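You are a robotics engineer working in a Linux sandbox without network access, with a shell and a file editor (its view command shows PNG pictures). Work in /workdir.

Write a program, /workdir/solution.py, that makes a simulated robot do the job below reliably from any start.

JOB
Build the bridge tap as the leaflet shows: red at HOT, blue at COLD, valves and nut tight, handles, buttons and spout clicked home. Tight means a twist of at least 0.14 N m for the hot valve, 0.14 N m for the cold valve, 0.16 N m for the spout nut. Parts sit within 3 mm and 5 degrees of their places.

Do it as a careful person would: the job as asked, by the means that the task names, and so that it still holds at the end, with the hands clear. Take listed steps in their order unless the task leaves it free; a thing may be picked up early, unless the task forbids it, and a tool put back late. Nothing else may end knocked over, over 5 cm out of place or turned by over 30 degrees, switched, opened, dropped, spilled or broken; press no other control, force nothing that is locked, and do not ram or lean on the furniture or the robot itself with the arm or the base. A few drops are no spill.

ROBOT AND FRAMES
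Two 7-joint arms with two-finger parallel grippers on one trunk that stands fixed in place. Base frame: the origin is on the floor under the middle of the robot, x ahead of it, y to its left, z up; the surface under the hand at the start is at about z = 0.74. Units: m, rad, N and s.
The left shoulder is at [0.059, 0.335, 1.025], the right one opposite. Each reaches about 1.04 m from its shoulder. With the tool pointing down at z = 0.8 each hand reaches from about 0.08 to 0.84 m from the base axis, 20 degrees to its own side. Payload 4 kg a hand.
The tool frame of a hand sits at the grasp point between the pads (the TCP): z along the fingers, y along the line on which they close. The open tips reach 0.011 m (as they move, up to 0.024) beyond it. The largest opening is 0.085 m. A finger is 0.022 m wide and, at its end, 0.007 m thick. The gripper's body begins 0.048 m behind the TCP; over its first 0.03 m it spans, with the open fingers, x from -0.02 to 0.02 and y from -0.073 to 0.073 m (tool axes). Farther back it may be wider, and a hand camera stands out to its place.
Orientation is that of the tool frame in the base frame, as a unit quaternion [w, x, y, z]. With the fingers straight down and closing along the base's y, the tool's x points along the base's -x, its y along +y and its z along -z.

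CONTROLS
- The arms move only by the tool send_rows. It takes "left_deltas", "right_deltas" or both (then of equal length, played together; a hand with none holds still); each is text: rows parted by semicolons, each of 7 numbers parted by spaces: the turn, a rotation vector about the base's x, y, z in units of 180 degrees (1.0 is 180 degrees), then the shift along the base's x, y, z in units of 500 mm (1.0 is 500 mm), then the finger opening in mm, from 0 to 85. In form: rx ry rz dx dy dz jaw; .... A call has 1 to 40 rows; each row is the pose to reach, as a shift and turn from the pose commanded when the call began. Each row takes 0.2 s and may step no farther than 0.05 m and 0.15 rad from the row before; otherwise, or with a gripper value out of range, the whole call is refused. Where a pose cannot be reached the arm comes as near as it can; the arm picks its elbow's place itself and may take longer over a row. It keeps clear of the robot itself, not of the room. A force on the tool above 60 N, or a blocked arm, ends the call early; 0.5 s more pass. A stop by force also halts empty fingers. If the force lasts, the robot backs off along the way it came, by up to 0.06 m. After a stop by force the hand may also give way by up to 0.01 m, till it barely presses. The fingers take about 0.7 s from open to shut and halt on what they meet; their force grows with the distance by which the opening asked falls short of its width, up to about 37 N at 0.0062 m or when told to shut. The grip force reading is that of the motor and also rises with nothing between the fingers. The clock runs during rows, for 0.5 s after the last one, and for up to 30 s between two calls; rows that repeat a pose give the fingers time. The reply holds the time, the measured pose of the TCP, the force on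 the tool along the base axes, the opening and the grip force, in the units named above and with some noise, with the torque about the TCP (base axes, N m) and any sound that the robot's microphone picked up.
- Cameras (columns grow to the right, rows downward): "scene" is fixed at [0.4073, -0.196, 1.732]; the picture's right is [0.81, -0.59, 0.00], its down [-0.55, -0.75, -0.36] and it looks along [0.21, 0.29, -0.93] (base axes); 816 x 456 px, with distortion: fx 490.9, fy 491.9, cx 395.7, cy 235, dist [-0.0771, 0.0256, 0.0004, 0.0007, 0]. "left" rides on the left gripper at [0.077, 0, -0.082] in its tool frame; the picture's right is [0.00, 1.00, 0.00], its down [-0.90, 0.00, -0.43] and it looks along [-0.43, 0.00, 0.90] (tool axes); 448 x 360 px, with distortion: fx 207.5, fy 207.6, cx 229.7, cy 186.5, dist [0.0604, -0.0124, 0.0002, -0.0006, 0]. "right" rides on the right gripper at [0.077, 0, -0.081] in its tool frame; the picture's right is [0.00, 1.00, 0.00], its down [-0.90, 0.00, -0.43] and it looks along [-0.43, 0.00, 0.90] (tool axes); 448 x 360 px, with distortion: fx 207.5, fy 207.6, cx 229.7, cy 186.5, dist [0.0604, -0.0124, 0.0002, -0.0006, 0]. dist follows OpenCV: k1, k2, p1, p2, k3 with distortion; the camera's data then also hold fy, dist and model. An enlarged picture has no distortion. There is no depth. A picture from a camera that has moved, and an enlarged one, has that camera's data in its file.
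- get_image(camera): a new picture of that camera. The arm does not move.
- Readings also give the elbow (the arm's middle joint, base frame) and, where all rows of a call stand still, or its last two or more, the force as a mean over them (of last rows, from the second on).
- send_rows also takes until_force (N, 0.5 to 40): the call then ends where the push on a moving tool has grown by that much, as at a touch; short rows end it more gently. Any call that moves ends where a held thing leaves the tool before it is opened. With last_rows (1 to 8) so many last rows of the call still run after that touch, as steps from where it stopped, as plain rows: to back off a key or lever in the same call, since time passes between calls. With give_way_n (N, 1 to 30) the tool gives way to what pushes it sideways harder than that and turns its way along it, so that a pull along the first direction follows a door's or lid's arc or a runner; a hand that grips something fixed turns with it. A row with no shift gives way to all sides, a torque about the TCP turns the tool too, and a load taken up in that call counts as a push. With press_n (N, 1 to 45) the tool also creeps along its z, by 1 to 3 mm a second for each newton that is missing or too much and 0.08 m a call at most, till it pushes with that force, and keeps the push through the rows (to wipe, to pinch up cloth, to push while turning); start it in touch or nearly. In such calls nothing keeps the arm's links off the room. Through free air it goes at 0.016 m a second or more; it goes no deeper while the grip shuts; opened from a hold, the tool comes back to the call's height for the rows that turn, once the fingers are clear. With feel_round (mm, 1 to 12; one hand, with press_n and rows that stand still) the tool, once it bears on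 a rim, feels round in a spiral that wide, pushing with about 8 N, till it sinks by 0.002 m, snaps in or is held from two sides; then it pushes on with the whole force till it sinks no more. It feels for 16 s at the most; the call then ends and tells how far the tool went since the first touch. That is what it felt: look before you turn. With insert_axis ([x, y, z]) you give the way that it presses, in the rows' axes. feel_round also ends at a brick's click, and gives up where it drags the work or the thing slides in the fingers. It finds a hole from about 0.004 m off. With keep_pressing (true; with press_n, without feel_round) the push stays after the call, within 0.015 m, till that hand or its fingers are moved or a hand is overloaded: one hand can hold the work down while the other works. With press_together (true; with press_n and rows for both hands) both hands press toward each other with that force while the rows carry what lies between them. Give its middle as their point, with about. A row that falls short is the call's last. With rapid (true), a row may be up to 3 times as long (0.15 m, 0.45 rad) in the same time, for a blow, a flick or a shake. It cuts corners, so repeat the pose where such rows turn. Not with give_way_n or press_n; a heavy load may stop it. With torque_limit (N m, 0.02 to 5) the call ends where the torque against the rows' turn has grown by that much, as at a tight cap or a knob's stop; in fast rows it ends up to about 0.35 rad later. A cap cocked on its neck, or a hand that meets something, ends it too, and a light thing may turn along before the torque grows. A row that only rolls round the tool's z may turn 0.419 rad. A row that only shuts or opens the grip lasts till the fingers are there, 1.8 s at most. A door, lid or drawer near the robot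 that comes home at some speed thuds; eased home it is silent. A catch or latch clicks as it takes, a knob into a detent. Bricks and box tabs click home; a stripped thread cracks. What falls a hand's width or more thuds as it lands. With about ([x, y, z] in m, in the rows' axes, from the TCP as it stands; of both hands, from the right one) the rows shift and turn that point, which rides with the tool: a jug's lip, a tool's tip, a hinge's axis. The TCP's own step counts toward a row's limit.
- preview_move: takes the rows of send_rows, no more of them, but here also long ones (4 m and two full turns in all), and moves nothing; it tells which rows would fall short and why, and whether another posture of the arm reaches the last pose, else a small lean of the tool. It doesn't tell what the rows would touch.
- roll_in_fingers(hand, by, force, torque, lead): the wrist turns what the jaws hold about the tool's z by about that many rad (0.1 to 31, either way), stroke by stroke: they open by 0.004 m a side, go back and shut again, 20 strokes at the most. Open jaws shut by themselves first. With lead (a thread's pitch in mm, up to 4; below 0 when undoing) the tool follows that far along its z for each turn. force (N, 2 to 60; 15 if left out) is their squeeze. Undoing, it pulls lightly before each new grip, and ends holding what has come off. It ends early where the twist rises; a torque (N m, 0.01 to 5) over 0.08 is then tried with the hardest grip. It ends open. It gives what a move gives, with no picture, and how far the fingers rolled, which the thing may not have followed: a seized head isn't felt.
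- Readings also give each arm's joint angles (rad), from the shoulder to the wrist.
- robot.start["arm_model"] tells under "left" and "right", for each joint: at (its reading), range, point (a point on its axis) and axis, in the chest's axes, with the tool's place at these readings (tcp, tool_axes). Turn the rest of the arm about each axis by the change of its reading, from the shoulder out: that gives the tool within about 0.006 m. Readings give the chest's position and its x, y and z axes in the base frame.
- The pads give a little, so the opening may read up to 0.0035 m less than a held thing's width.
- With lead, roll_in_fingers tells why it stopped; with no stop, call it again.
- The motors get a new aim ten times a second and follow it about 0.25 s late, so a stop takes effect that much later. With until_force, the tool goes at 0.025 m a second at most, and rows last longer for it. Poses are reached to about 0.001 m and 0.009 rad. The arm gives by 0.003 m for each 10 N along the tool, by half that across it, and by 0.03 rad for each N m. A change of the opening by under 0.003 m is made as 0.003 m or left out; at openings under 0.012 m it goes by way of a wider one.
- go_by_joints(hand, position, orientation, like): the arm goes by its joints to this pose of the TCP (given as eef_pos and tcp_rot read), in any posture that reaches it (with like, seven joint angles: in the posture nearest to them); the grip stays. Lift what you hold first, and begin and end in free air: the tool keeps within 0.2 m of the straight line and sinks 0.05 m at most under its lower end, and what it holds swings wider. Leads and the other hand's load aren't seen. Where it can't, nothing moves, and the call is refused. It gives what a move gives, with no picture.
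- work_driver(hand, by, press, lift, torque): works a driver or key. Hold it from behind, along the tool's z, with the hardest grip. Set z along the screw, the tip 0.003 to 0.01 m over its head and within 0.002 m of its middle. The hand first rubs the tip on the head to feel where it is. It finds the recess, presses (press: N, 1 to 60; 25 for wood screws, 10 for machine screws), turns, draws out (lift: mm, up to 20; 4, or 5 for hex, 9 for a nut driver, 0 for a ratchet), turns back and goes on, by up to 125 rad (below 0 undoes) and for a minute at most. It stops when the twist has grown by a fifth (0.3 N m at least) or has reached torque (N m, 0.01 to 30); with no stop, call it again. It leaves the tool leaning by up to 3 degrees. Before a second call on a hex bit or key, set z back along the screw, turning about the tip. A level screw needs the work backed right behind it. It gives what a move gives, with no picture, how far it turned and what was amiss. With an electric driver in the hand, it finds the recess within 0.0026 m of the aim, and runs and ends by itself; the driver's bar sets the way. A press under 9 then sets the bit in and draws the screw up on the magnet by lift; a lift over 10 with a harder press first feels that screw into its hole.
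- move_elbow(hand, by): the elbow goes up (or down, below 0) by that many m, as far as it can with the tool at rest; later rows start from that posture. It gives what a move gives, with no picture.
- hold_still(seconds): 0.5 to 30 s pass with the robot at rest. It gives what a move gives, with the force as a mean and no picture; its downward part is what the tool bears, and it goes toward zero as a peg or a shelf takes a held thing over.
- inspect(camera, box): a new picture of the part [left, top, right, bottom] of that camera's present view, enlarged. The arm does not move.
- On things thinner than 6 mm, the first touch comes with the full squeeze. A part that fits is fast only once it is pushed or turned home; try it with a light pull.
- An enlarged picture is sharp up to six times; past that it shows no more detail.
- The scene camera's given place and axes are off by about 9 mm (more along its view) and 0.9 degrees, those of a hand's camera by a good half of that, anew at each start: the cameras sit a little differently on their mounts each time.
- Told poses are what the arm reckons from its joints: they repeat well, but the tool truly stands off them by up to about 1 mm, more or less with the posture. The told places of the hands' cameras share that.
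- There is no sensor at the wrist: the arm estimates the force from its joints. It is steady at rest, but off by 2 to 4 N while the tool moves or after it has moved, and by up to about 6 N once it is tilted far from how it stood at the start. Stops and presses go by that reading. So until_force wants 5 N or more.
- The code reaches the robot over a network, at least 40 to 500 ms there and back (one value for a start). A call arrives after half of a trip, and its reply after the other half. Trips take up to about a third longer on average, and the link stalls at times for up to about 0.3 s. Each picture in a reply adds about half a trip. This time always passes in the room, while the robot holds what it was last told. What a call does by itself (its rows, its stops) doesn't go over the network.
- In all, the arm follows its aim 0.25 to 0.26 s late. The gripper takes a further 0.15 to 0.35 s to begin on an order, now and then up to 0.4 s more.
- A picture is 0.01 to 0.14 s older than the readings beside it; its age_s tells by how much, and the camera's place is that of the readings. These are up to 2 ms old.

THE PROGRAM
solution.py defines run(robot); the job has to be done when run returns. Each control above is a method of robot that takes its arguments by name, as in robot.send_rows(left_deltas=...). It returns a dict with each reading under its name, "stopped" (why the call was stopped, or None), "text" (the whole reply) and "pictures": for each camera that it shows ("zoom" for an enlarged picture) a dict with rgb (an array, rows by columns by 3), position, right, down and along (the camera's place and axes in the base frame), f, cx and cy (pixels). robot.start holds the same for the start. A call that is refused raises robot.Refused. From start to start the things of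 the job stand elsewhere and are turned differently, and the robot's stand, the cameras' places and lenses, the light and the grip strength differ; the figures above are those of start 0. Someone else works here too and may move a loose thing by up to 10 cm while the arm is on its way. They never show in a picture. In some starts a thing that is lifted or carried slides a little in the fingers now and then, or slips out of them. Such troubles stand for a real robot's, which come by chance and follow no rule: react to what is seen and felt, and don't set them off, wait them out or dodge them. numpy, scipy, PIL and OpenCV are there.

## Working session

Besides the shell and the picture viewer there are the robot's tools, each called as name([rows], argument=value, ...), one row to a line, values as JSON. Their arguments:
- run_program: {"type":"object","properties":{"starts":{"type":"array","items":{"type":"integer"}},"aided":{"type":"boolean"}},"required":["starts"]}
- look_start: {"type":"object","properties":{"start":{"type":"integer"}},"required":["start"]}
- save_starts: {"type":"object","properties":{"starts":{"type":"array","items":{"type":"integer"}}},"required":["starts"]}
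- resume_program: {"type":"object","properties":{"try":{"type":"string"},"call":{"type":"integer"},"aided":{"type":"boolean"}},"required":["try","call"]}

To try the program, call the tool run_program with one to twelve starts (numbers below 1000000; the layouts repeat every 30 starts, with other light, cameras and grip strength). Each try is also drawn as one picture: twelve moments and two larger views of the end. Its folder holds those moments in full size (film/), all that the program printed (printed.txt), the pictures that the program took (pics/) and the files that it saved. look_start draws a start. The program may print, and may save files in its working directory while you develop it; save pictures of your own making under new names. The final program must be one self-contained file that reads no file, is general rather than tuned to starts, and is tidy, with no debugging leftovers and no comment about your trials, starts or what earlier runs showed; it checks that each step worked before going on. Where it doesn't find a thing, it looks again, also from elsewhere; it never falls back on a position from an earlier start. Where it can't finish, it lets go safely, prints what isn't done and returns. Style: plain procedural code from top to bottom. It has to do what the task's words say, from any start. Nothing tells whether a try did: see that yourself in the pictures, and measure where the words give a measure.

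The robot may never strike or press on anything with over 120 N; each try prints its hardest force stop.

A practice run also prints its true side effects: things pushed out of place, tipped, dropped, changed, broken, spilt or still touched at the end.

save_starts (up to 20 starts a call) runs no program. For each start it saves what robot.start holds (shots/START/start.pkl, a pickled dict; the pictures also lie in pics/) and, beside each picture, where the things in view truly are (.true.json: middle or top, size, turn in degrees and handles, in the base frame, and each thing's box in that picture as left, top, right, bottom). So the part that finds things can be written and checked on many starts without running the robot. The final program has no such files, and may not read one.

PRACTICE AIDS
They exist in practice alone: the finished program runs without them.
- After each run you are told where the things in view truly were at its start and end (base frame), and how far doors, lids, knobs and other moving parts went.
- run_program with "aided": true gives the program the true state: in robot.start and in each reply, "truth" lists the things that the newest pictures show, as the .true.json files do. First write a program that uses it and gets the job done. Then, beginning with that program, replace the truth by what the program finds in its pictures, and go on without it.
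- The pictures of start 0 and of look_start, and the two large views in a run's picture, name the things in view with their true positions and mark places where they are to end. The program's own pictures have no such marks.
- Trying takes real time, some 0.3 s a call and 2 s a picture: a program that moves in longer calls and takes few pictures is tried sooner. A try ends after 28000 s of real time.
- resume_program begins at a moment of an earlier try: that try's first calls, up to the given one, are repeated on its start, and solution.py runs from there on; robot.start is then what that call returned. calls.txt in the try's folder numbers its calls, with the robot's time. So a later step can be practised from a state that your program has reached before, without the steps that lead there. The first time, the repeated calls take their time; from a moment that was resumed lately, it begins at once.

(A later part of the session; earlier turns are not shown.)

View /workdir/pics/a.png

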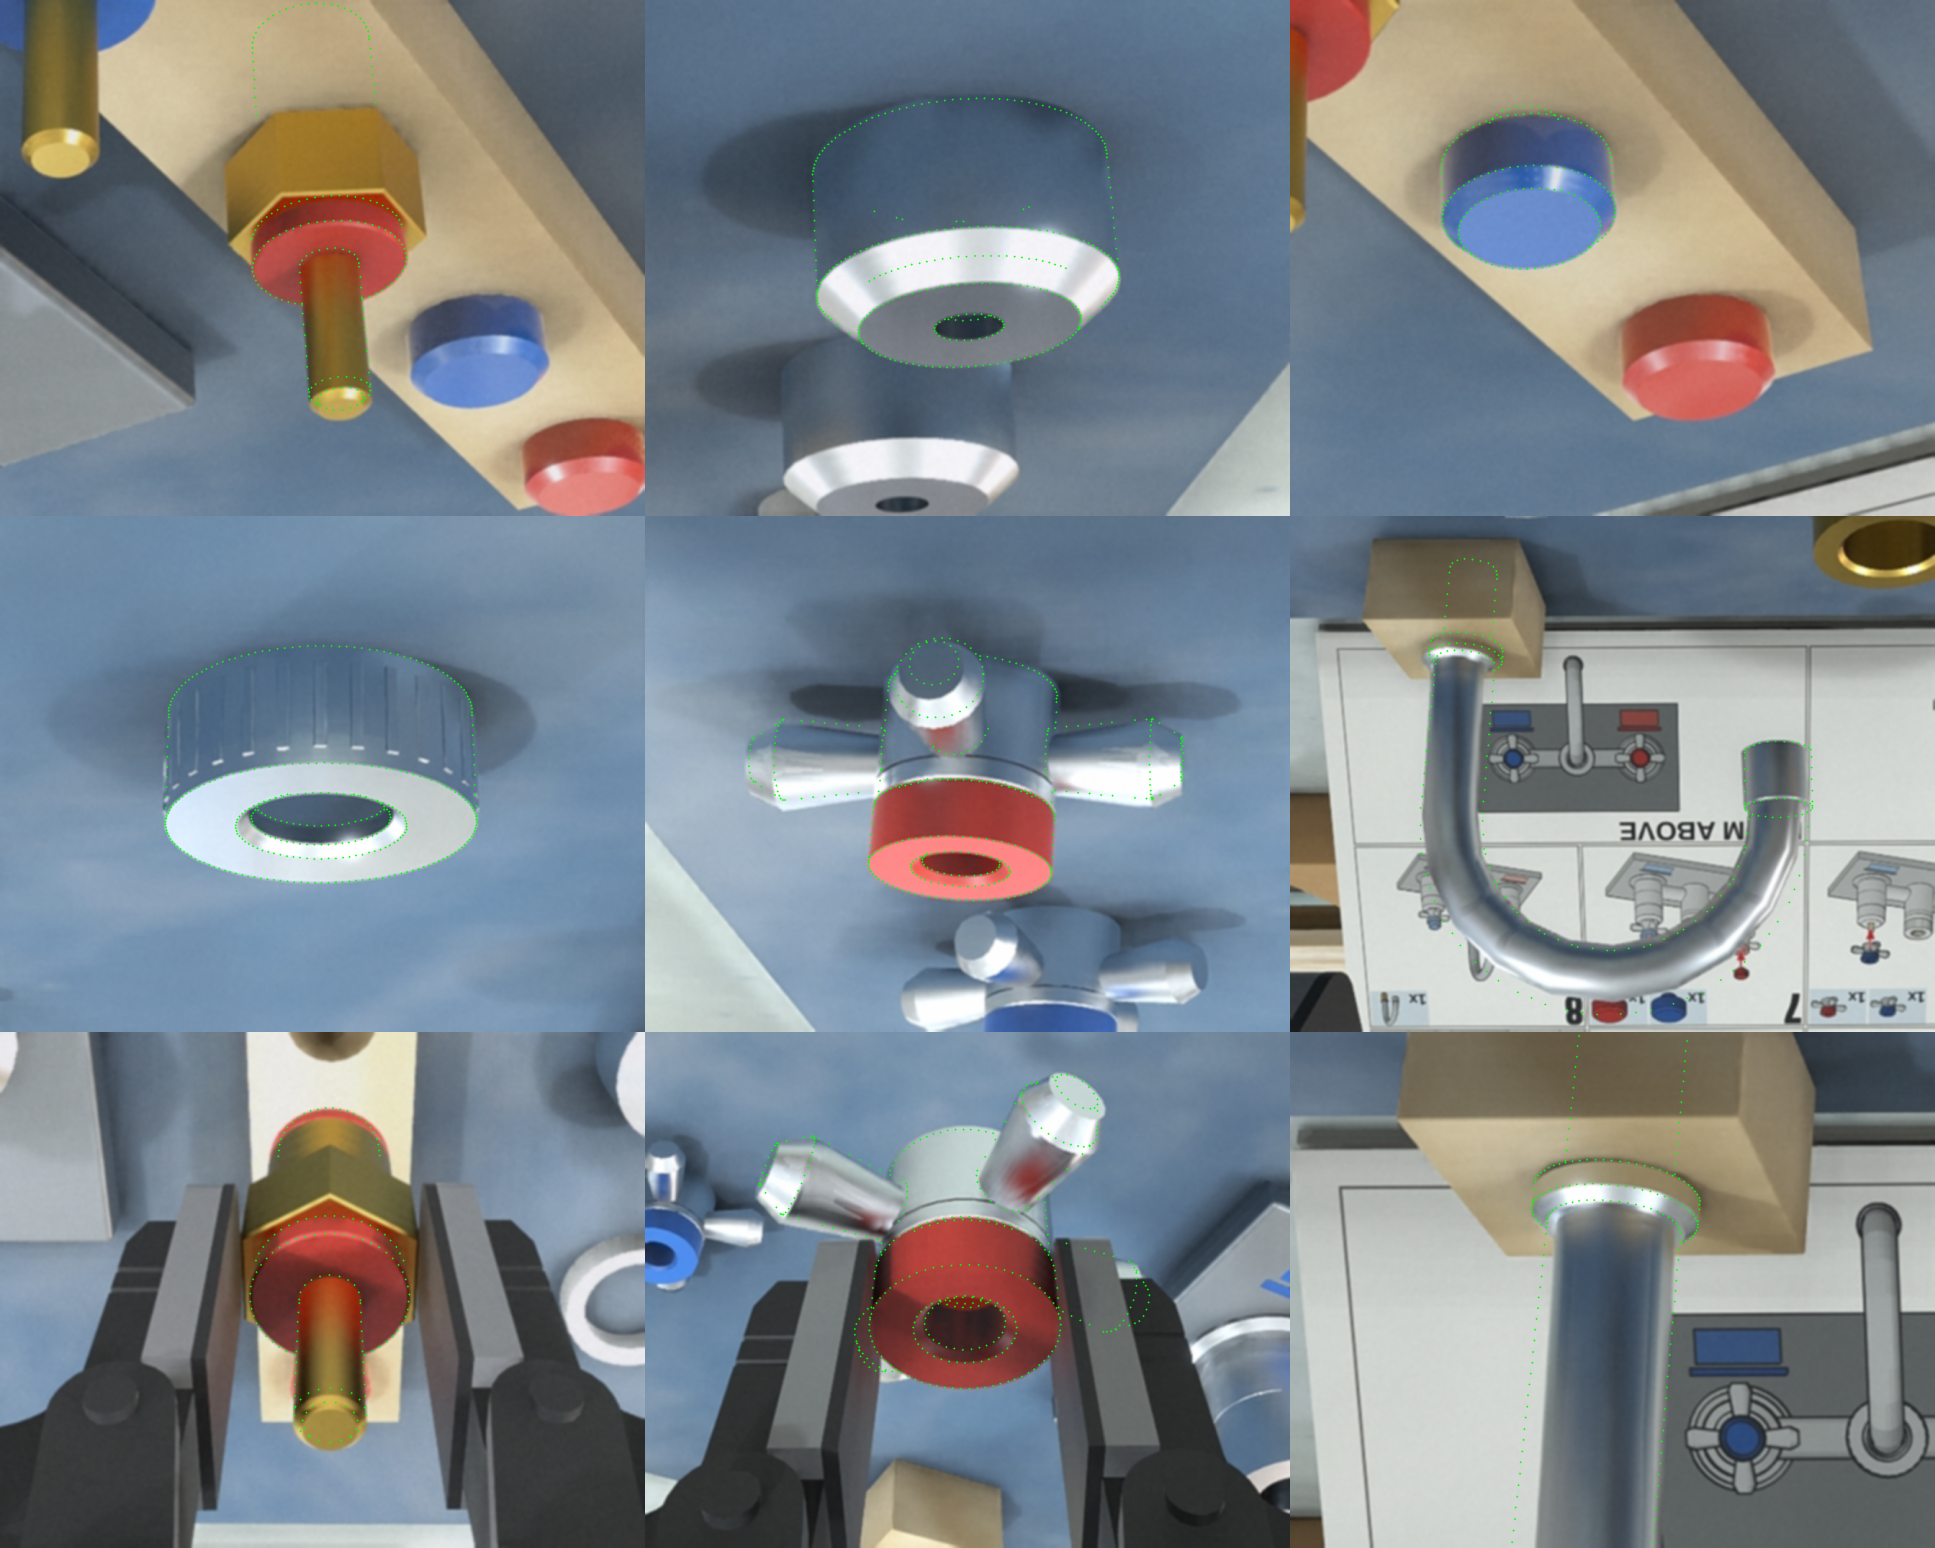

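```bash
cd /workdir && ls -la . dev runs shots | head -100
```

```text
.:
total 40
drwxr-xr-x  7 agent agent 4096 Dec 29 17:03 .
drwxr-xr-x 22 root  root  4096 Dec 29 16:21 ..
drwxr-xr-x  2 agent agent 4096 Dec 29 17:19 dev
drwxr-xr-x  2 agent agent 4096 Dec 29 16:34 pics
drwxr-xr-x 11 agent agent 4096 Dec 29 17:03 runs
drwxr-xr-x 32 agent agent 4096 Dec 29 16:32 shots
-rw-r--r--  1 agent agent 6916 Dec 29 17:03 solution.py
drwxr-xr-x  3 agent agent 4096 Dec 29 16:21 start0

dev:
total 60
drwxr-xr-x 2 agent agent  4096 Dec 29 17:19 .
drwxr-xr-x 7 agent agent  4096 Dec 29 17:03 ..
-rw-r--r-- 1 agent agent   760 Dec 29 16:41 cal1.py
-rw-r--r-- 1 agent agent  1156 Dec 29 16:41 cal2.py
-rw-r--r-- 1 agent agent  2007 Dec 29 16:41 dims.py
-rw-r--r-- 1 agent agent  1055 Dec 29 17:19 dv.py
-rw-r--r-- 1 agent agent  3296 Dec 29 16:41 geo.py
-rw-r--r-- 1 agent agent  2276 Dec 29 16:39 lib0.py
-rw-r--r-- 1 agent agent   434 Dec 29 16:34 mont.py
-rw-r--r-- 1 agent agent  5190 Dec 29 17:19 p0_head.py
-rw-r--r-- 1 agent agent 10134 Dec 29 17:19 p1_vision.py
-rw-r--r-- 1 agent agent  1235 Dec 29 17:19 t1.py

runs:
total 44
drwxr-xr-x 11 agent agent 4096 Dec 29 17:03 .
drwxr-xr-x  7 agent agent 4096 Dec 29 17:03 ..
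drwxr-xr-x  3 agent agent 4096 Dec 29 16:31 002_start1
drwxr-xr-x  4 agent agent 4096 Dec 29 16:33 004_start2
drwxr-xr-x  4 agent agent 4096 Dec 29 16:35 005_start5
drwxr-xr-x  4 agent agent 4096 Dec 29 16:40 006_start5
drwxr-xr-x  4 agent agent 4096 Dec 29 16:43 007_start5
drwxr-xr-x  4 agent agent 4096 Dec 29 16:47 008_start5
drwxr-xr-x  4 agent agent 4096 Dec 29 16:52 009_start5
drwxr-xr-x  4 agent agent 4096 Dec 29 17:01 010_start5
drwxr-xr-x  4 agent agent 4096 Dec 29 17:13 011_start5

shots:
total 128
drwxr-xr-x 32 agent agent 4096 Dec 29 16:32 .
drwxr-xr-x  7 agent agent 4096 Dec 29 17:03 ..
drwxr-xr-x  3 agent agent 4096 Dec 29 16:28 0
drwxr-xr-x  3 agent agent 4096 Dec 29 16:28 1
drwxr-xr-x  3 agent agent 4096 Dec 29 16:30 10
drwxr-xr-x  3 agent agent 4096 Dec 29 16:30 11
drwxr-xr-x  3 agent agent 4096 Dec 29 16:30 12
drwxr-xr-x  3 agent agent 4096 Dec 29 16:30 13
drwxr-xr-x  3 agent agent 4096 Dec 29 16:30 14
drwxr-xr-x  3 agent agent 4096 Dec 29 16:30 15
drwxr-xr-x  3 agent agent 4096 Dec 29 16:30 16
drwxr-xr-x  3 agent agent 4096 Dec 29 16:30 17
drwxr-xr-x  3 agent agent 4096 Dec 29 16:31 18
drwxr-xr-x  3 agent agent 4096 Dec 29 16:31 19
drwxr-xr-x  3 agent agent 4096 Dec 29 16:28 2
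drwxr-xr-x  3 agent agent 4096 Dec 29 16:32 20
drwxr-xr-x  3 agent agent 4096 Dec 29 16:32 21
drwxr-xr-x  3 agent agent 4096 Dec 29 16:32 22
drwxr-xr-x  3 agent agent 4096 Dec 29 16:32 23
drwxr-xr-x  3 agent agent 4096 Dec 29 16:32 24
drwxr-xr-x  3 agent agent 4096 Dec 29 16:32 25
drwxr-xr-x  3 agent agent 4096 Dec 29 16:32 26
drwxr-xr-x  3 agent agent 4096 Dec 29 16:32 27
drwxr-xr-x  3 agent agent 4096 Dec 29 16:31 28
drwxr-xr-x  3 agent agent 4096 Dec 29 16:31 29
drwxr-xr-x  3 agent agent 4096 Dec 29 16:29 3
drwxr-xr-x  3 agent agent 4096 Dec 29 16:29 4
drwxr-xr-x  3 agent agent 4096 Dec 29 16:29 5
drwxr-xr-x  3 agent agent 4096 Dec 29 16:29 6
drwxr-xr-x  3 agent agent 4096 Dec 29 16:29 7
drwxr-xr-x  3 agent agent 4096 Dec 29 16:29 8
drwxr-xr-x  3 agent agent 4096 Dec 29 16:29 9
```

```bash
cd /workdir && cat dev/p0_head.py && cat dev/p1_vision.py && cat dev/dv.py && cat dev/t1.py && cat dev/lib0.py
```

```text
"""Build the bridge tap as its leaflet shows."""

import cv2
import numpy as np
from scipy.optimize import least_squares
from scipy.spatial.transform import Rotation

MM = 0.001
UP = np.array([0.0, 0.0, 1.0])
GRAIN = 0.25 * MM
SIGHT_STEPS = np.geomspace(0.9 * MM, 110 * MM, 28)


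# ---------------------------------------------------------------- poses

def unit(v):
    return v / np.maximum(np.linalg.norm(v, axis=-1, keepdims=True), 1e-12)


def turn(vector):
    return Rotation.from_rotvec(vector).as_matrix()


def rotation_vector(matrix):
    return Rotation.from_matrix(matrix).as_rotvec()


def orthonormal(matrix):
    u, _, v = np.linalg.svd(matrix)
    return u @ v


def frame(position=(0, 0, 0), axes=np.eye(3)):
    pose = np.eye(4)
    pose[:3, :3], pose[:3, 3] = axes, position
    return pose


def place(pose, points):
    return np.asarray(points) @ pose[:3, :3].T + pose[:3, 3]


def local(pose, points):
    return (np.asarray(points) - pose[:3, 3]) @ pose[:3, :3]


def shifted(pose, shift):
    return frame(pose[:3, 3] + shift, pose[:3, :3])


def turned(pose, vector, about):
    rotation = turn(vector)
    return frame(about + rotation @ (pose[:3, 3] - about), rotation @ pose[:3, :3])


def swing(a, b):
    """The smallest turn that takes direction a to direction b."""
    cross = np.cross(a, b)
    return unit(cross) * np.arctan2(np.linalg.norm(cross), np.dot(a, b))


def bearing(v):
    return float(np.arctan2(v[1], v[0]))


def wrap(angle, period=2 * np.pi):
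    return (angle + period / 2) % period - period / 2


# ---------------------------------------------------------------- the parts' shapes

def lathe(section, at=(0, 0, 0), axis=UP, rims=True, walls=True, opaque=True):
    """A solid of revolution from its section [(radius, height), ...] in mm, listed anticlockwise."""
    section = np.array(section, float) * MM
    mask = None
    if opaque:
        mask = np.zeros(np.ceil(section.max(0) / GRAIN).astype(int)[::-1] + 4, np.uint8)
        cv2.fillPoly(mask, [np.round(section / GRAIN + [0, 1]).astype(np.int32)], 1)
        mask = cv2.erode(mask, np.ones((3, 3), np.uint8)) > 0
    return {"frame": frame(np.array(at) * MM, turn(swing(UP, unit(np.array(axis, float))))), "mask": mask,
            "rims": [p for p in section if p[0] > 0 and rims], "section": section,
            "walls": [(p, q) for p, q in zip(section, section[1:]) if q[1] > p[1] and p[0] > 0 and walls]}


def rod(radius, start, end, **kind):
    length = np.linalg.norm(np.subtract(end, start))
    return lathe([(0, 0), (radius, 0), (radius, length), (0, length)], start, np.subtract(end, start), **kind)


def moved(shape, pose):
    return [dict(solid, frame=pose @ solid["frame"]) for solid in shape]


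def middle_of(shape):
    """The point of a shape that its best edges lie around: the top of its first solid."""
    return place(shape[0]["frame"], [0, 0, shape[0]["section"][:, 1].max()])


def fingertip(opening):
    """How far the fingertips reach beyond the TCP."""
    return float(np.interp(opening, [0, 0.012, 0.023, 0.042, 0.06, 0.085], [0.0233, 0.0242, 0.0241, 0.0224, 0.019, 0.011]))


def finger_boxes(opening):
    """The pads and links of both fingers as boxes in the tool's axes."""
    inner, tip = opening / 2, fingertip(opening)
    boxes = [np.array([[-0.0115, inner, tip - 0.04], [0.0115, inner + 0.008, tip]]),
             np.array([[-0.009, inner + 0.007, tip - 0.04], [0.009, inner + 0.016, tip - 0.008]]),
             np.array([[-0.02, inner + 0.002, tip - 0.075], [0.02, inner + 0.03, tip - 0.037]])]
    return boxes + [np.sort(box * [1, -1, 1], axis=0) for box in boxes]


ARCH = [(55 - 55 * np.cos(a), 0, 93 + 55 * np.sin(a)) for a in np.linspace(0, np.pi, 13)]
SPOKE = [(0, 0), (3, 0), (5.5, 4), (4.2, 18), (0, 18)]
SHAPES = {
    "valve": [lathe([(0, 35), (10.4, 35), (10.4, 39), (0, 39)]),
              lathe([(0, 39), (4, 39), (4, 59), (3, 60), (0, 60)]),
              lathe([(0, 0), (8.5, 0), (8.5, 20), (0, 20)]),
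              rod(13, (0, 0, 20), (0, 0, 35), rims=False, walls=False)],
    "shroud": [lathe([(17, 0), (20.5, 0), (20.5, 18.5), (15, 24), (4.7, 24), (4.7, 21), (17, 21)])],
    "ring": [lathe([(15.4, 0), (21, 0), (21, 8), (16.6, 8), (15.4, 7)])],
    "nut": [lathe([(15.4, 0), (20.3, 0), (20.3, 16), (11.2, 16), (9.1, 14.8), (9.1, 12), (15.4, 12)])],
    "handle": [lathe([(5.1, 18), (12, 18), (12, 26), (6.5, 26), (5.1, 25)]),
               lathe([(4.3, 0), (11.5, 0), (11.5, 18), (4.3, 18)])]
              + [lathe(SPOKE, (29 * x, 29 * y, 10), (-x, -y, 0)) for x, y in ((1, 0), (0, 1), (-1, 0), (0, -1))],
    "button": [lathe([(0, 0), (4.8, 0), (4.8, 6), (11, 6), (11, 14), (9, 16), (0, 16)])],
    "spout": [lathe([(0, 0), (8.3, 0), (8.3, 31), (12.5, 31), (12.5, 35), (10, 36.5), (0, 36.5)]),
              rod(10, (0, 0, 36.5), ARCH[0], rims=False), rod(11.5, (110, 0, 70), (110, 0, 90))]
             + [rod(10, a, b, rims=False, opaque=False) for a, b in zip(ARCH, ARCH[1:])],
    "column": [lathe([(9.6, 37), (21, 37), (21, 62), (11.7, 62), (9.6, 60.8)])],
    "boss": [lathe([(8.7, 66), (15, 66), (15, 83), (10.4, 83), (8.7, 82)]),
             lathe([(0, 60), (21, 60), (21, 66), (0, 66)])],
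}

# ---------------------------------------------------------------- seeing

def make_view(picture, mount, fingers=None):
    """An enlarged picture with its corrected camera, its edge image and its colour maps."""
    axes = orthonormal(np.array([picture["right"], picture["down"], picture["along"]], float).T)
    told = frame(picture["position"], axes)
    rgb = cv2.GaussianBlur(picture["rgb"].astype(np.float32), (0, 0), 0.8)
    return {"told": told, "camera": told @ frame(mount[:3], turn(mount[3:])), "f": picture["f"],
            "middle": np.array([picture["cx"], picture["cy"]]), "rgb": rgb,
            "image": np.sqrt(rgb + 8), "fingers": fingers}


def project(view, points):
    q = local(view["camera"], points)
    return q[..., :2] / np.maximum(q[..., 2:], 1e-3) * view["f"] + view["middle"]


def on_plane(view, pixel, z):
    ray = view["camera"][:3, :3] @ np.append((np.asarray(pixel) - view["middle"]) / view["f"], 1)
    return view["camera"][:3, 3] + ray * (z - view["camera"][2, 3]) / min(ray[2], -0.05)


def in_picture(view, uv, margin=3):
    rows, columns = view["image"].shape[:2]
    return np.all((uv > margin) & (uv < [columns - 1 - margin, rows - 1 - margin]), axis=-1)


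def sample(image, uv):
    uv = np.atleast_3d(uv).astype(np.float32) if uv.ndim == 3 else uv[None].astype(np.float32)
    return cv2.remap(image, uv[..., 0], uv[..., 1], cv2.INTER_LINEAR, borderMode=cv2.BORDER_REPLICATE)


def colour_map(view, colour):
    """How well each pixel has the colour, from 0 to 1."""
    if colour not in view:
        r, g, b = np.moveaxis(np.log(view["rgb"] + 6), -1, 0)
        margin = {"red": np.minimum(r - g - 0.42, r - b - 0.42),
                  "blue": np.minimum(b - g - 0.34, b - r - 0.55),
                  "brass": np.minimum(g - b - 0.36, np.minimum(r - g + 0.05, 0.55 - r + g)),
                  "wood": np.minimum(g - b - 0.07, np.minimum(r - g, 0.45 - r + g))}[colour]
        view[colour] = np.clip(0.5 + margin / 0.12, 0, 1).astype(np.float32)
    return view[colour]


def edge_maps(view):
    """For each of twelve directions, how well an edge runs across it near each pixel."""
    if "edges" not in view:
        gx = cv2.Sobel(view["image"], cv2.CV_32F, 1, 0, scale=1 / 8)
        gy = cv2.Sobel(view["image"], cv2.CV_32F, 0, 1, scale=1 / 8)
        a, b, power = (gx * gx - gy * gy).sum(-1), 2 * (gx * gy).sum(-1), (gx * gx + gy * gy).sum(-1)
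        strength = power / (power + 0.02)
        maps = []
        for angle in np.arange(12) * np.pi / 12:
            match = np.clip((a * np.cos(2 * angle) + b * np.sin(2 * angle)) / (power + 1e-6), 0, 1)
            maps.append(cv2.GaussianBlur((strength * match ** 3).astype(np.float32), (0, 0), 0.8))
        view["edges"] = np.array(maps) - 0.5 * np.mean(maps, axis=0)
    return view["edges"]


def solid_lines(solid, eye, spacing):
    """Points and tangents along the rims and limbs of one solid, seen from eye in its own axes."""
    points, tangents = [], []
    for r, h in solid["rims"]:
        a = np.linspace(0, 2 * np.pi, max(12, int(2 * np.pi * r / spacing)), endpoint=False)
        points.append(np.c_[r * np.cos(a), r * np.sin(a), h + 0 * a])
        tangents.append(np.c_[-np.sin(a), np.cos(a), 0 * a])
    for (r0, h0), (r1, h1) in solid["walls"]:
        cosine = (r0 + (r1 - r0) * (eye[2] - h0) / (h1 - h0)) / max(np.hypot(eye[0], eye[1]), 1e-6)
        if abs(cosine) < 1:
            for a in np.arctan2(eye[1], eye[0]) + np.array([1, -1]) * np.arccos(cosine):
                ends = np.array([[r * np.cos(a), r * np.sin(a), h] for r, h in ((r0, h0), (r1, h1))])
                n = max(1, int(0.7 * (h1 - h0) / spacing))
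                points.append(ends[0] + ((np.arange(n) + 0.5) / n)[:, None] * (ends[1] - ends[0]))
                tangents.append(np.tile(unit(ends[1] - ends[0]), (n, 1)))
    return points, tangents


def within(solid, points):
    q = local(solid["frame"], points)
    r = (np.hypot(q[..., 0], q[..., 1]) / GRAIN).astype(int)
    h = np.floor(q[..., 2] / GRAIN).astype(int) + 1
    rows, columns = solid["mask"].shape
    return solid["mask"][np.clip(h, 0, rows - 1), np.minimum(r, columns - 1)]


def outline(view, shape, pose, others=(), pixels=4):
    """The visible edge points of a shape and their tangents, in the shape's own axes."""
    eye = local(pose, view["camera"][:3, 3])
    spacing = pixels * np.linalg.norm(eye) / view["f"]
    points, tangents = [], []
    for solid in shape:
        for p, t in zip(*solid_lines(solid, local(solid["frame"], eye), spacing)):
            points.append(place(solid["frame"], p))
            tangents.append(t @ solid["frame"][:3, :3].T)
    points, tangents = np.vstack(points), np.vstack(tangents)
    rays = points[:, None] + unit(eye - points)[:, None] * SIGHT_STEPS[:, None]
    hidden = np.zeros(len(points), bool)
    for solid in shape:
        if solid["mask"] is not None:
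            hidden |= within(solid, rays).any(1)
    rays = place(pose, rays)
    for other, other_pose in others:
        for solid in other:
            if solid["mask"] is not None:
                hidden |= within(solid, local(other_pose, rays)).any(1)
    if view["fingers"]:
        hidden |= behind_fingers(view, place(pose, points))
    return points[~hidden], tangents[~hidden]


def behind_fingers(view, points):
    tool_pose, opening = view["fingers"]
    eye, q = local(tool_pose, view["camera"][:3, 3]), local(tool_pose, points)
    hidden = np.zeros(len(q), bool)
    for low, high in finger_boxes(opening):
        a, b = (low - eye) / (q - eye + 1e-9), (high - eye) / (q - eye + 1e-9)
        enter = np.minimum(a, b).max(1)
        hidden |= (enter < np.maximum(a, b).min(1)) & (enter < 1)
    return hidden


def image_normals(view, pose, points, tangents):
    uv = project(view, place(pose, points))
    along = unit(project(view, place(pose, points + 1e-4 * tangents)) - uv)
    return uv, along, along[:, ::-1] * [1, -1]


def shifted_mean(maps, channels, uv, reach):
    """The mean of the maps over the pixels uv, for every shift of up to reach pixels."""
    size = 2 * reach + 1
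    total = np.zeros((size, size), np.float32)
    rows, columns = maps[0].shape
    for k, (u, v) in zip(channels, np.round(uv).astype(int) - reach):
        u0, v0, u1, v1 = max(u, 0), max(v, 0), min(u + size, columns), min(v + size, rows)
        if u1 > u0 and v1 > v0:
            total[v0 - v:v1 - v, u0 - u:u1 - u] += maps[k][v0:v1, u0:u1]
    return total / max(len(uv), 1)


def search(view, shape, pose, reach, probes=(), others=(), level=True):
    """The best score and pose among the shifts of a pose by up to reach pixels."""
    uv, _, across = image_normals(view, pose, *outline(view, shape, pose, others))
    channels = np.round(np.arctan2(across[:, 1], across[:, 0]) * 12 / np.pi).astype(int) % 12
    score = shifted_mean(edge_maps(view), channels, uv, reach)
    for colour, points in probes:
        uv = project(view, place(pose, points))
        score *= np.minimum(1, 1.3 * shifted_mean([colour_map(view, colour)], [0] * len(uv), uv, reach))
    v, u = np.unravel_index(score.argmax(), score.shape)
    middle = place(pose, middle_of(shape))
    pixel = project(view, middle) + [u - reach, v - reach]
    if level:
        moved = on_plane(view, pixel, middle[2])
    else:
        depth = local(view["camera"], middle)[2]
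        moved = place(view["camera"], np.append((pixel - view["middle"]) / view["f"], 1) * depth)
    return float(score[v, u]), shifted(pose, moved - middle)


def nearest_edges(view, uv, along, across, reach):
    """For each pixel, the offset along its normal to the likeliest edge, and whether there is one."""
    s = np.arange(-reach - 1, reach + 1.01, 0.5)
    line = uv[:, None] + s[:, None] * across[:, None]
    profile = sum(sample(view["image"], line + k * along[:, None]) for k in (-1.5, 0, 1.5)) / 3
    slope = np.linalg.norm(profile[:, 2:] - profile[:, :-2], axis=-1)
    before, at, after, s = slope[:, :-2], slope[:, 1:-1], slope[:, 2:], s[2:-2]
    merit = (at >= after) * (at > before) * np.minimum(at, 0.6) * np.exp(-0.5 * (s / (0.6 * reach)) ** 2)
    pick = np.arange(len(uv)), merit.argmax(1)
    a, b, c = before[pick], at[pick], after[pick]
    return s[pick[1]] + 0.25 * (a - c) / np.minimum(a - 2 * b + c, -1e-6), (merit[pick] > 0) & (b > 0.12)


def fit(views, shape, pose, spread, others=(), axes=np.eye(3), prior=None):
    """Refine a pose on the edges. spread: how far it may shift and turn along axes from the prior."""
    prior = pose if prior is None else prior
    centre = middle_of(shape)
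    stiffness = np.kron(np.eye(2), axes) / np.array(spread)
    for reach in (6, 4, 3, 2, 2):
        lhs, middle = stiffness @ stiffness.T, place(pose, centre)
        rhs = lhs @ np.r_[place(prior, centre) - middle, rotation_vector(prior[:3, :3] @ pose[:3, :3].T)]
        matches, agreed = [], []
        for view in views:
            points, tangents = outline(view, shape, pose, others)
            uv, along, across = image_normals(view, pose, points, tangents)
            seen = in_picture(view, uv)
            if seen.sum() < 15:
                continue
            points, uv, along, across = points[seen], uv[seen], along[seen], across[seen]
            offset, found = nearest_edges(view, uv, along, across, reach)
            world = place(pose, points)
            slope = np.stack([((project(view, world + 1e-5 * d) - uv) * across).sum(1) / 1e-5 for d in np.eye(3)], 1)
            jacobian = np.c_[slope, np.cross(world - middle, slope)]
            weight = found / (1 + (offset / (0.3 * reach)) ** 2) * min(1, 40 / len(uv))
            lhs, rhs = lhs + jacobian.T * weight @ jacobian, rhs + jacobian.T * weight @ offset
            agreed.append(found & (np.abs(offset) < 0.9))
            good = agreed[-1]
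            matches.append((view, points[good], (uv + offset[:, None] * across)[good], across[good]))
        if not matches:
            return pose, 0.0, []
        step = np.linalg.solve(lhs, rhs)
        pose = shifted(turned(pose, step[3:], middle), step[:3])
    return pose, float(np.concatenate(agreed).mean()), matches
"""offline helpers"""
import json,pickle,sys
from PIL import Image
exec(open('/workdir/dev/p0_head.py').read()); exec(open('/workdir/dev/p1_vision.py').read())
np.set_printoptions(suppress=True,linewidth=170)
def loadpic(path):
    d=json.load(open(path+'.json')); d['rgb']=np.array(Image.open(path+'.png').convert('RGB')); return d
def draw(view,items,scale=2,others=()):
    im=cv2.resize(np.clip(view['rgb'],0,255).astype(np.uint8),None,fx=scale,fy=scale,interpolation=cv2.INTER_CUBIC)
    for shape,pose in items:
        p,t=outline(view,shape,pose,others,pixels=5)
        for u,v in project(view,place(pose,p)):
            cv2.circle(im,(int(round((u+.5)*scale-.5)),int(round((v+.5)*scale-.5))),1 if scale>1 else 0,(0,255,0),-1)
    return im
def sheet(ims,cols,path):
    h=max(i.shape[0] for i in ims); w=max(i.shape[1] for i in ims); rows=(len(ims)+cols-1)//cols
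    m=np.zeros((rows*h,cols*w,3),np.uint8)
    for k,i in enumerate(ims): m[(k//cols)*h:(k//cols)*h+i.shape[0],(k%cols)*w:(k%cols)*w+i.shape[1]]=i
    Image.fromarray(m).save(path)
exec(open('/workdir/dev/dv.py').read())
import time
X={'left':np.array([-1.39,2.98,-2.6,4.5,6.32,0.07])*1e-3,'right':np.array([0.4,-1.28,2.85,-6.33,2.48,7.19])*1e-3}
ims=[]
for n,h,k,p,yaw in [('005_start5/pics/010','left','valve',[0.661,0.18,0.754],0),('005_start5/pics/007','left','shroud',[0.596,0.27,0.752],0),('005_start5/pics/012','left','button',[0.716,0.18,0.768],0),
   ('005_start5/pics/023','right','nut',[0.571,-0.185,0.752],0),('005_start5/pics/025','right','handle',[0.596,-0.28,0.752],0),('005_start5/pics/031','right','spout',[0.821,-0.129,0.752],np.pi/2),
   ('007_start5/pics/010','left','valve',[0.661,0.18,0.838],0),('011_start5/pics/238','right','handle',[0.556,-0.252,0.869],0),('005_start5/pics/032','right','spout',[0.821,-0.129,0.752],np.pi/2)]:
    v=make_view(loadpic(f'runs/{n}_zoom'),X[h]); t=time.time()
    s,P=search(v,SHAPES[k],frame(p,turn([0,0,yaw])),25); t1=time.time()
    P,q,m=fit([v],SHAPES[k],P,[0.004,0.004,0.004,0.02,0.02,0.05])
    print(k,round(s,2),round(q,2),P[:3,3].round(4),np.degrees(rotation_vector(P[:3,:3])).round(1),round(t1-t,3),round(time.time()-t1,3))
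    ims.append(cv2.resize(draw(v,[(SHAPES[k],P)]),None,fx=.72,fy=.72,interpolation=cv2.INTER_AREA))
sheet(ims,3,'pics/a.png')
import numpy as np, pickle
from scipy.spatial.transform import Rotation as Rot
DOWN = np.diag([-1.0, 1.0, -1.0])
S = {}
LOG = []
def Rz(a): return Rot.from_rotvec([0,0,a]).as_matrix()
def Ry(a): return Rot.from_rotvec([0,a,0]).as_matrix()
def ori(yaw=0,lean=0): return Rz(yaw)@Ry(-lean)@DOWN
def note(r):
    if 'left_eef_pos' in r or 'right_eef_pos' in r:
        S.update(r)
    return r
def pose(h):
    q = S[h+'_tcp_rot']
    return np.array(S[h+'_eef_pos']), Rot.from_quat([q[1],q[2],q[3],q[0]]).as_matrix()
JAW = {'left':85.0,'right':85.0}
def init(robot):
    note(robot.start)
def brief(h,r,tag=''):
    extra={k:v for k,v in r.items() if not k.startswith(('left_','right_','chest')) and k not in ('text','pictures','truth','clock') and 'joints allow' not in k and v is not None}
    print(tag,r.get('clock'),h,r[h+'_eef_pos'],r[h+'_tcp_rot'],'F',r[h+'_force'],'T',r[h+'_wrist_torque'],'w',r[h+'_grip_width'],r[h+'_grip_force'],'q',r[h+'_joint angles'],extra)
def rows(robot,h,dp,rv,jaw=None,step=0.04,rstep=0.14,hold=0,**kw):
    if jaw is not None: JAW[h]=jaw
    dp=np.array(dp,float); rv=np.array(rv,float)
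    n = int(max(1,np.ceil(np.linalg.norm(dp)/step),np.ceil(np.linalg.norm(rv)/rstep)))
    out=[]
    for k in list(range(1,n+1))+[n]*hold:
        out.append(' '.join('%.6f'%v for v in list(rv*k/n/np.pi)+list(dp*k/n/0.5))+' %.2f'%JAW[h])
    return note(robot.send_rows(**{h+'_deltas':'; '.join(out)}, **kw))
def move(robot, h, p, R=None, jaw=None, **kw):
    p0,R0 = pose(h)
    if R is None: R = R0
    return rows(robot,h,np.array(p)-p0,Rot.from_matrix(R@R0.T).as_rotvec(),jaw,**kw)
def cam_nom(h):
    p,R = pose(h)
    return p+R@np.array([0.077,0,-0.082]), R@np.array([0,1.,0]), R@np.array([-0.9025,0,-0.4308]), R@np.array([-0.4308,0,0.9025])
def zoom(robot,h,P,rad,tag=''):
    c,r,d,a = cam_nom(h)
    v=np.array(P)-c; z=v@a
    x,y=v@r/z,v@d/z
    k=1+0.0604*(x*x+y*y)
    u=229.7+207.5*x*k; w=186.5+207.5*y*k
    s=207.5*rad/z
    box=[int(max(0,u-s*1.244)),int(max(0,w-s)),int(min(448,u+s*1.244)),int(min(360,w+s))]
    r=robot.inspect(camera=h,box=box)
    LOG.append(dict(tag=tag,hand=h,pic=r['pictures']['zoom'],box=box,state={k:v for k,v in S.items() if k.startswith(h)}))
    return r
def save():
    pickle.dump(LOG,open('log.pkl','wb'))
```

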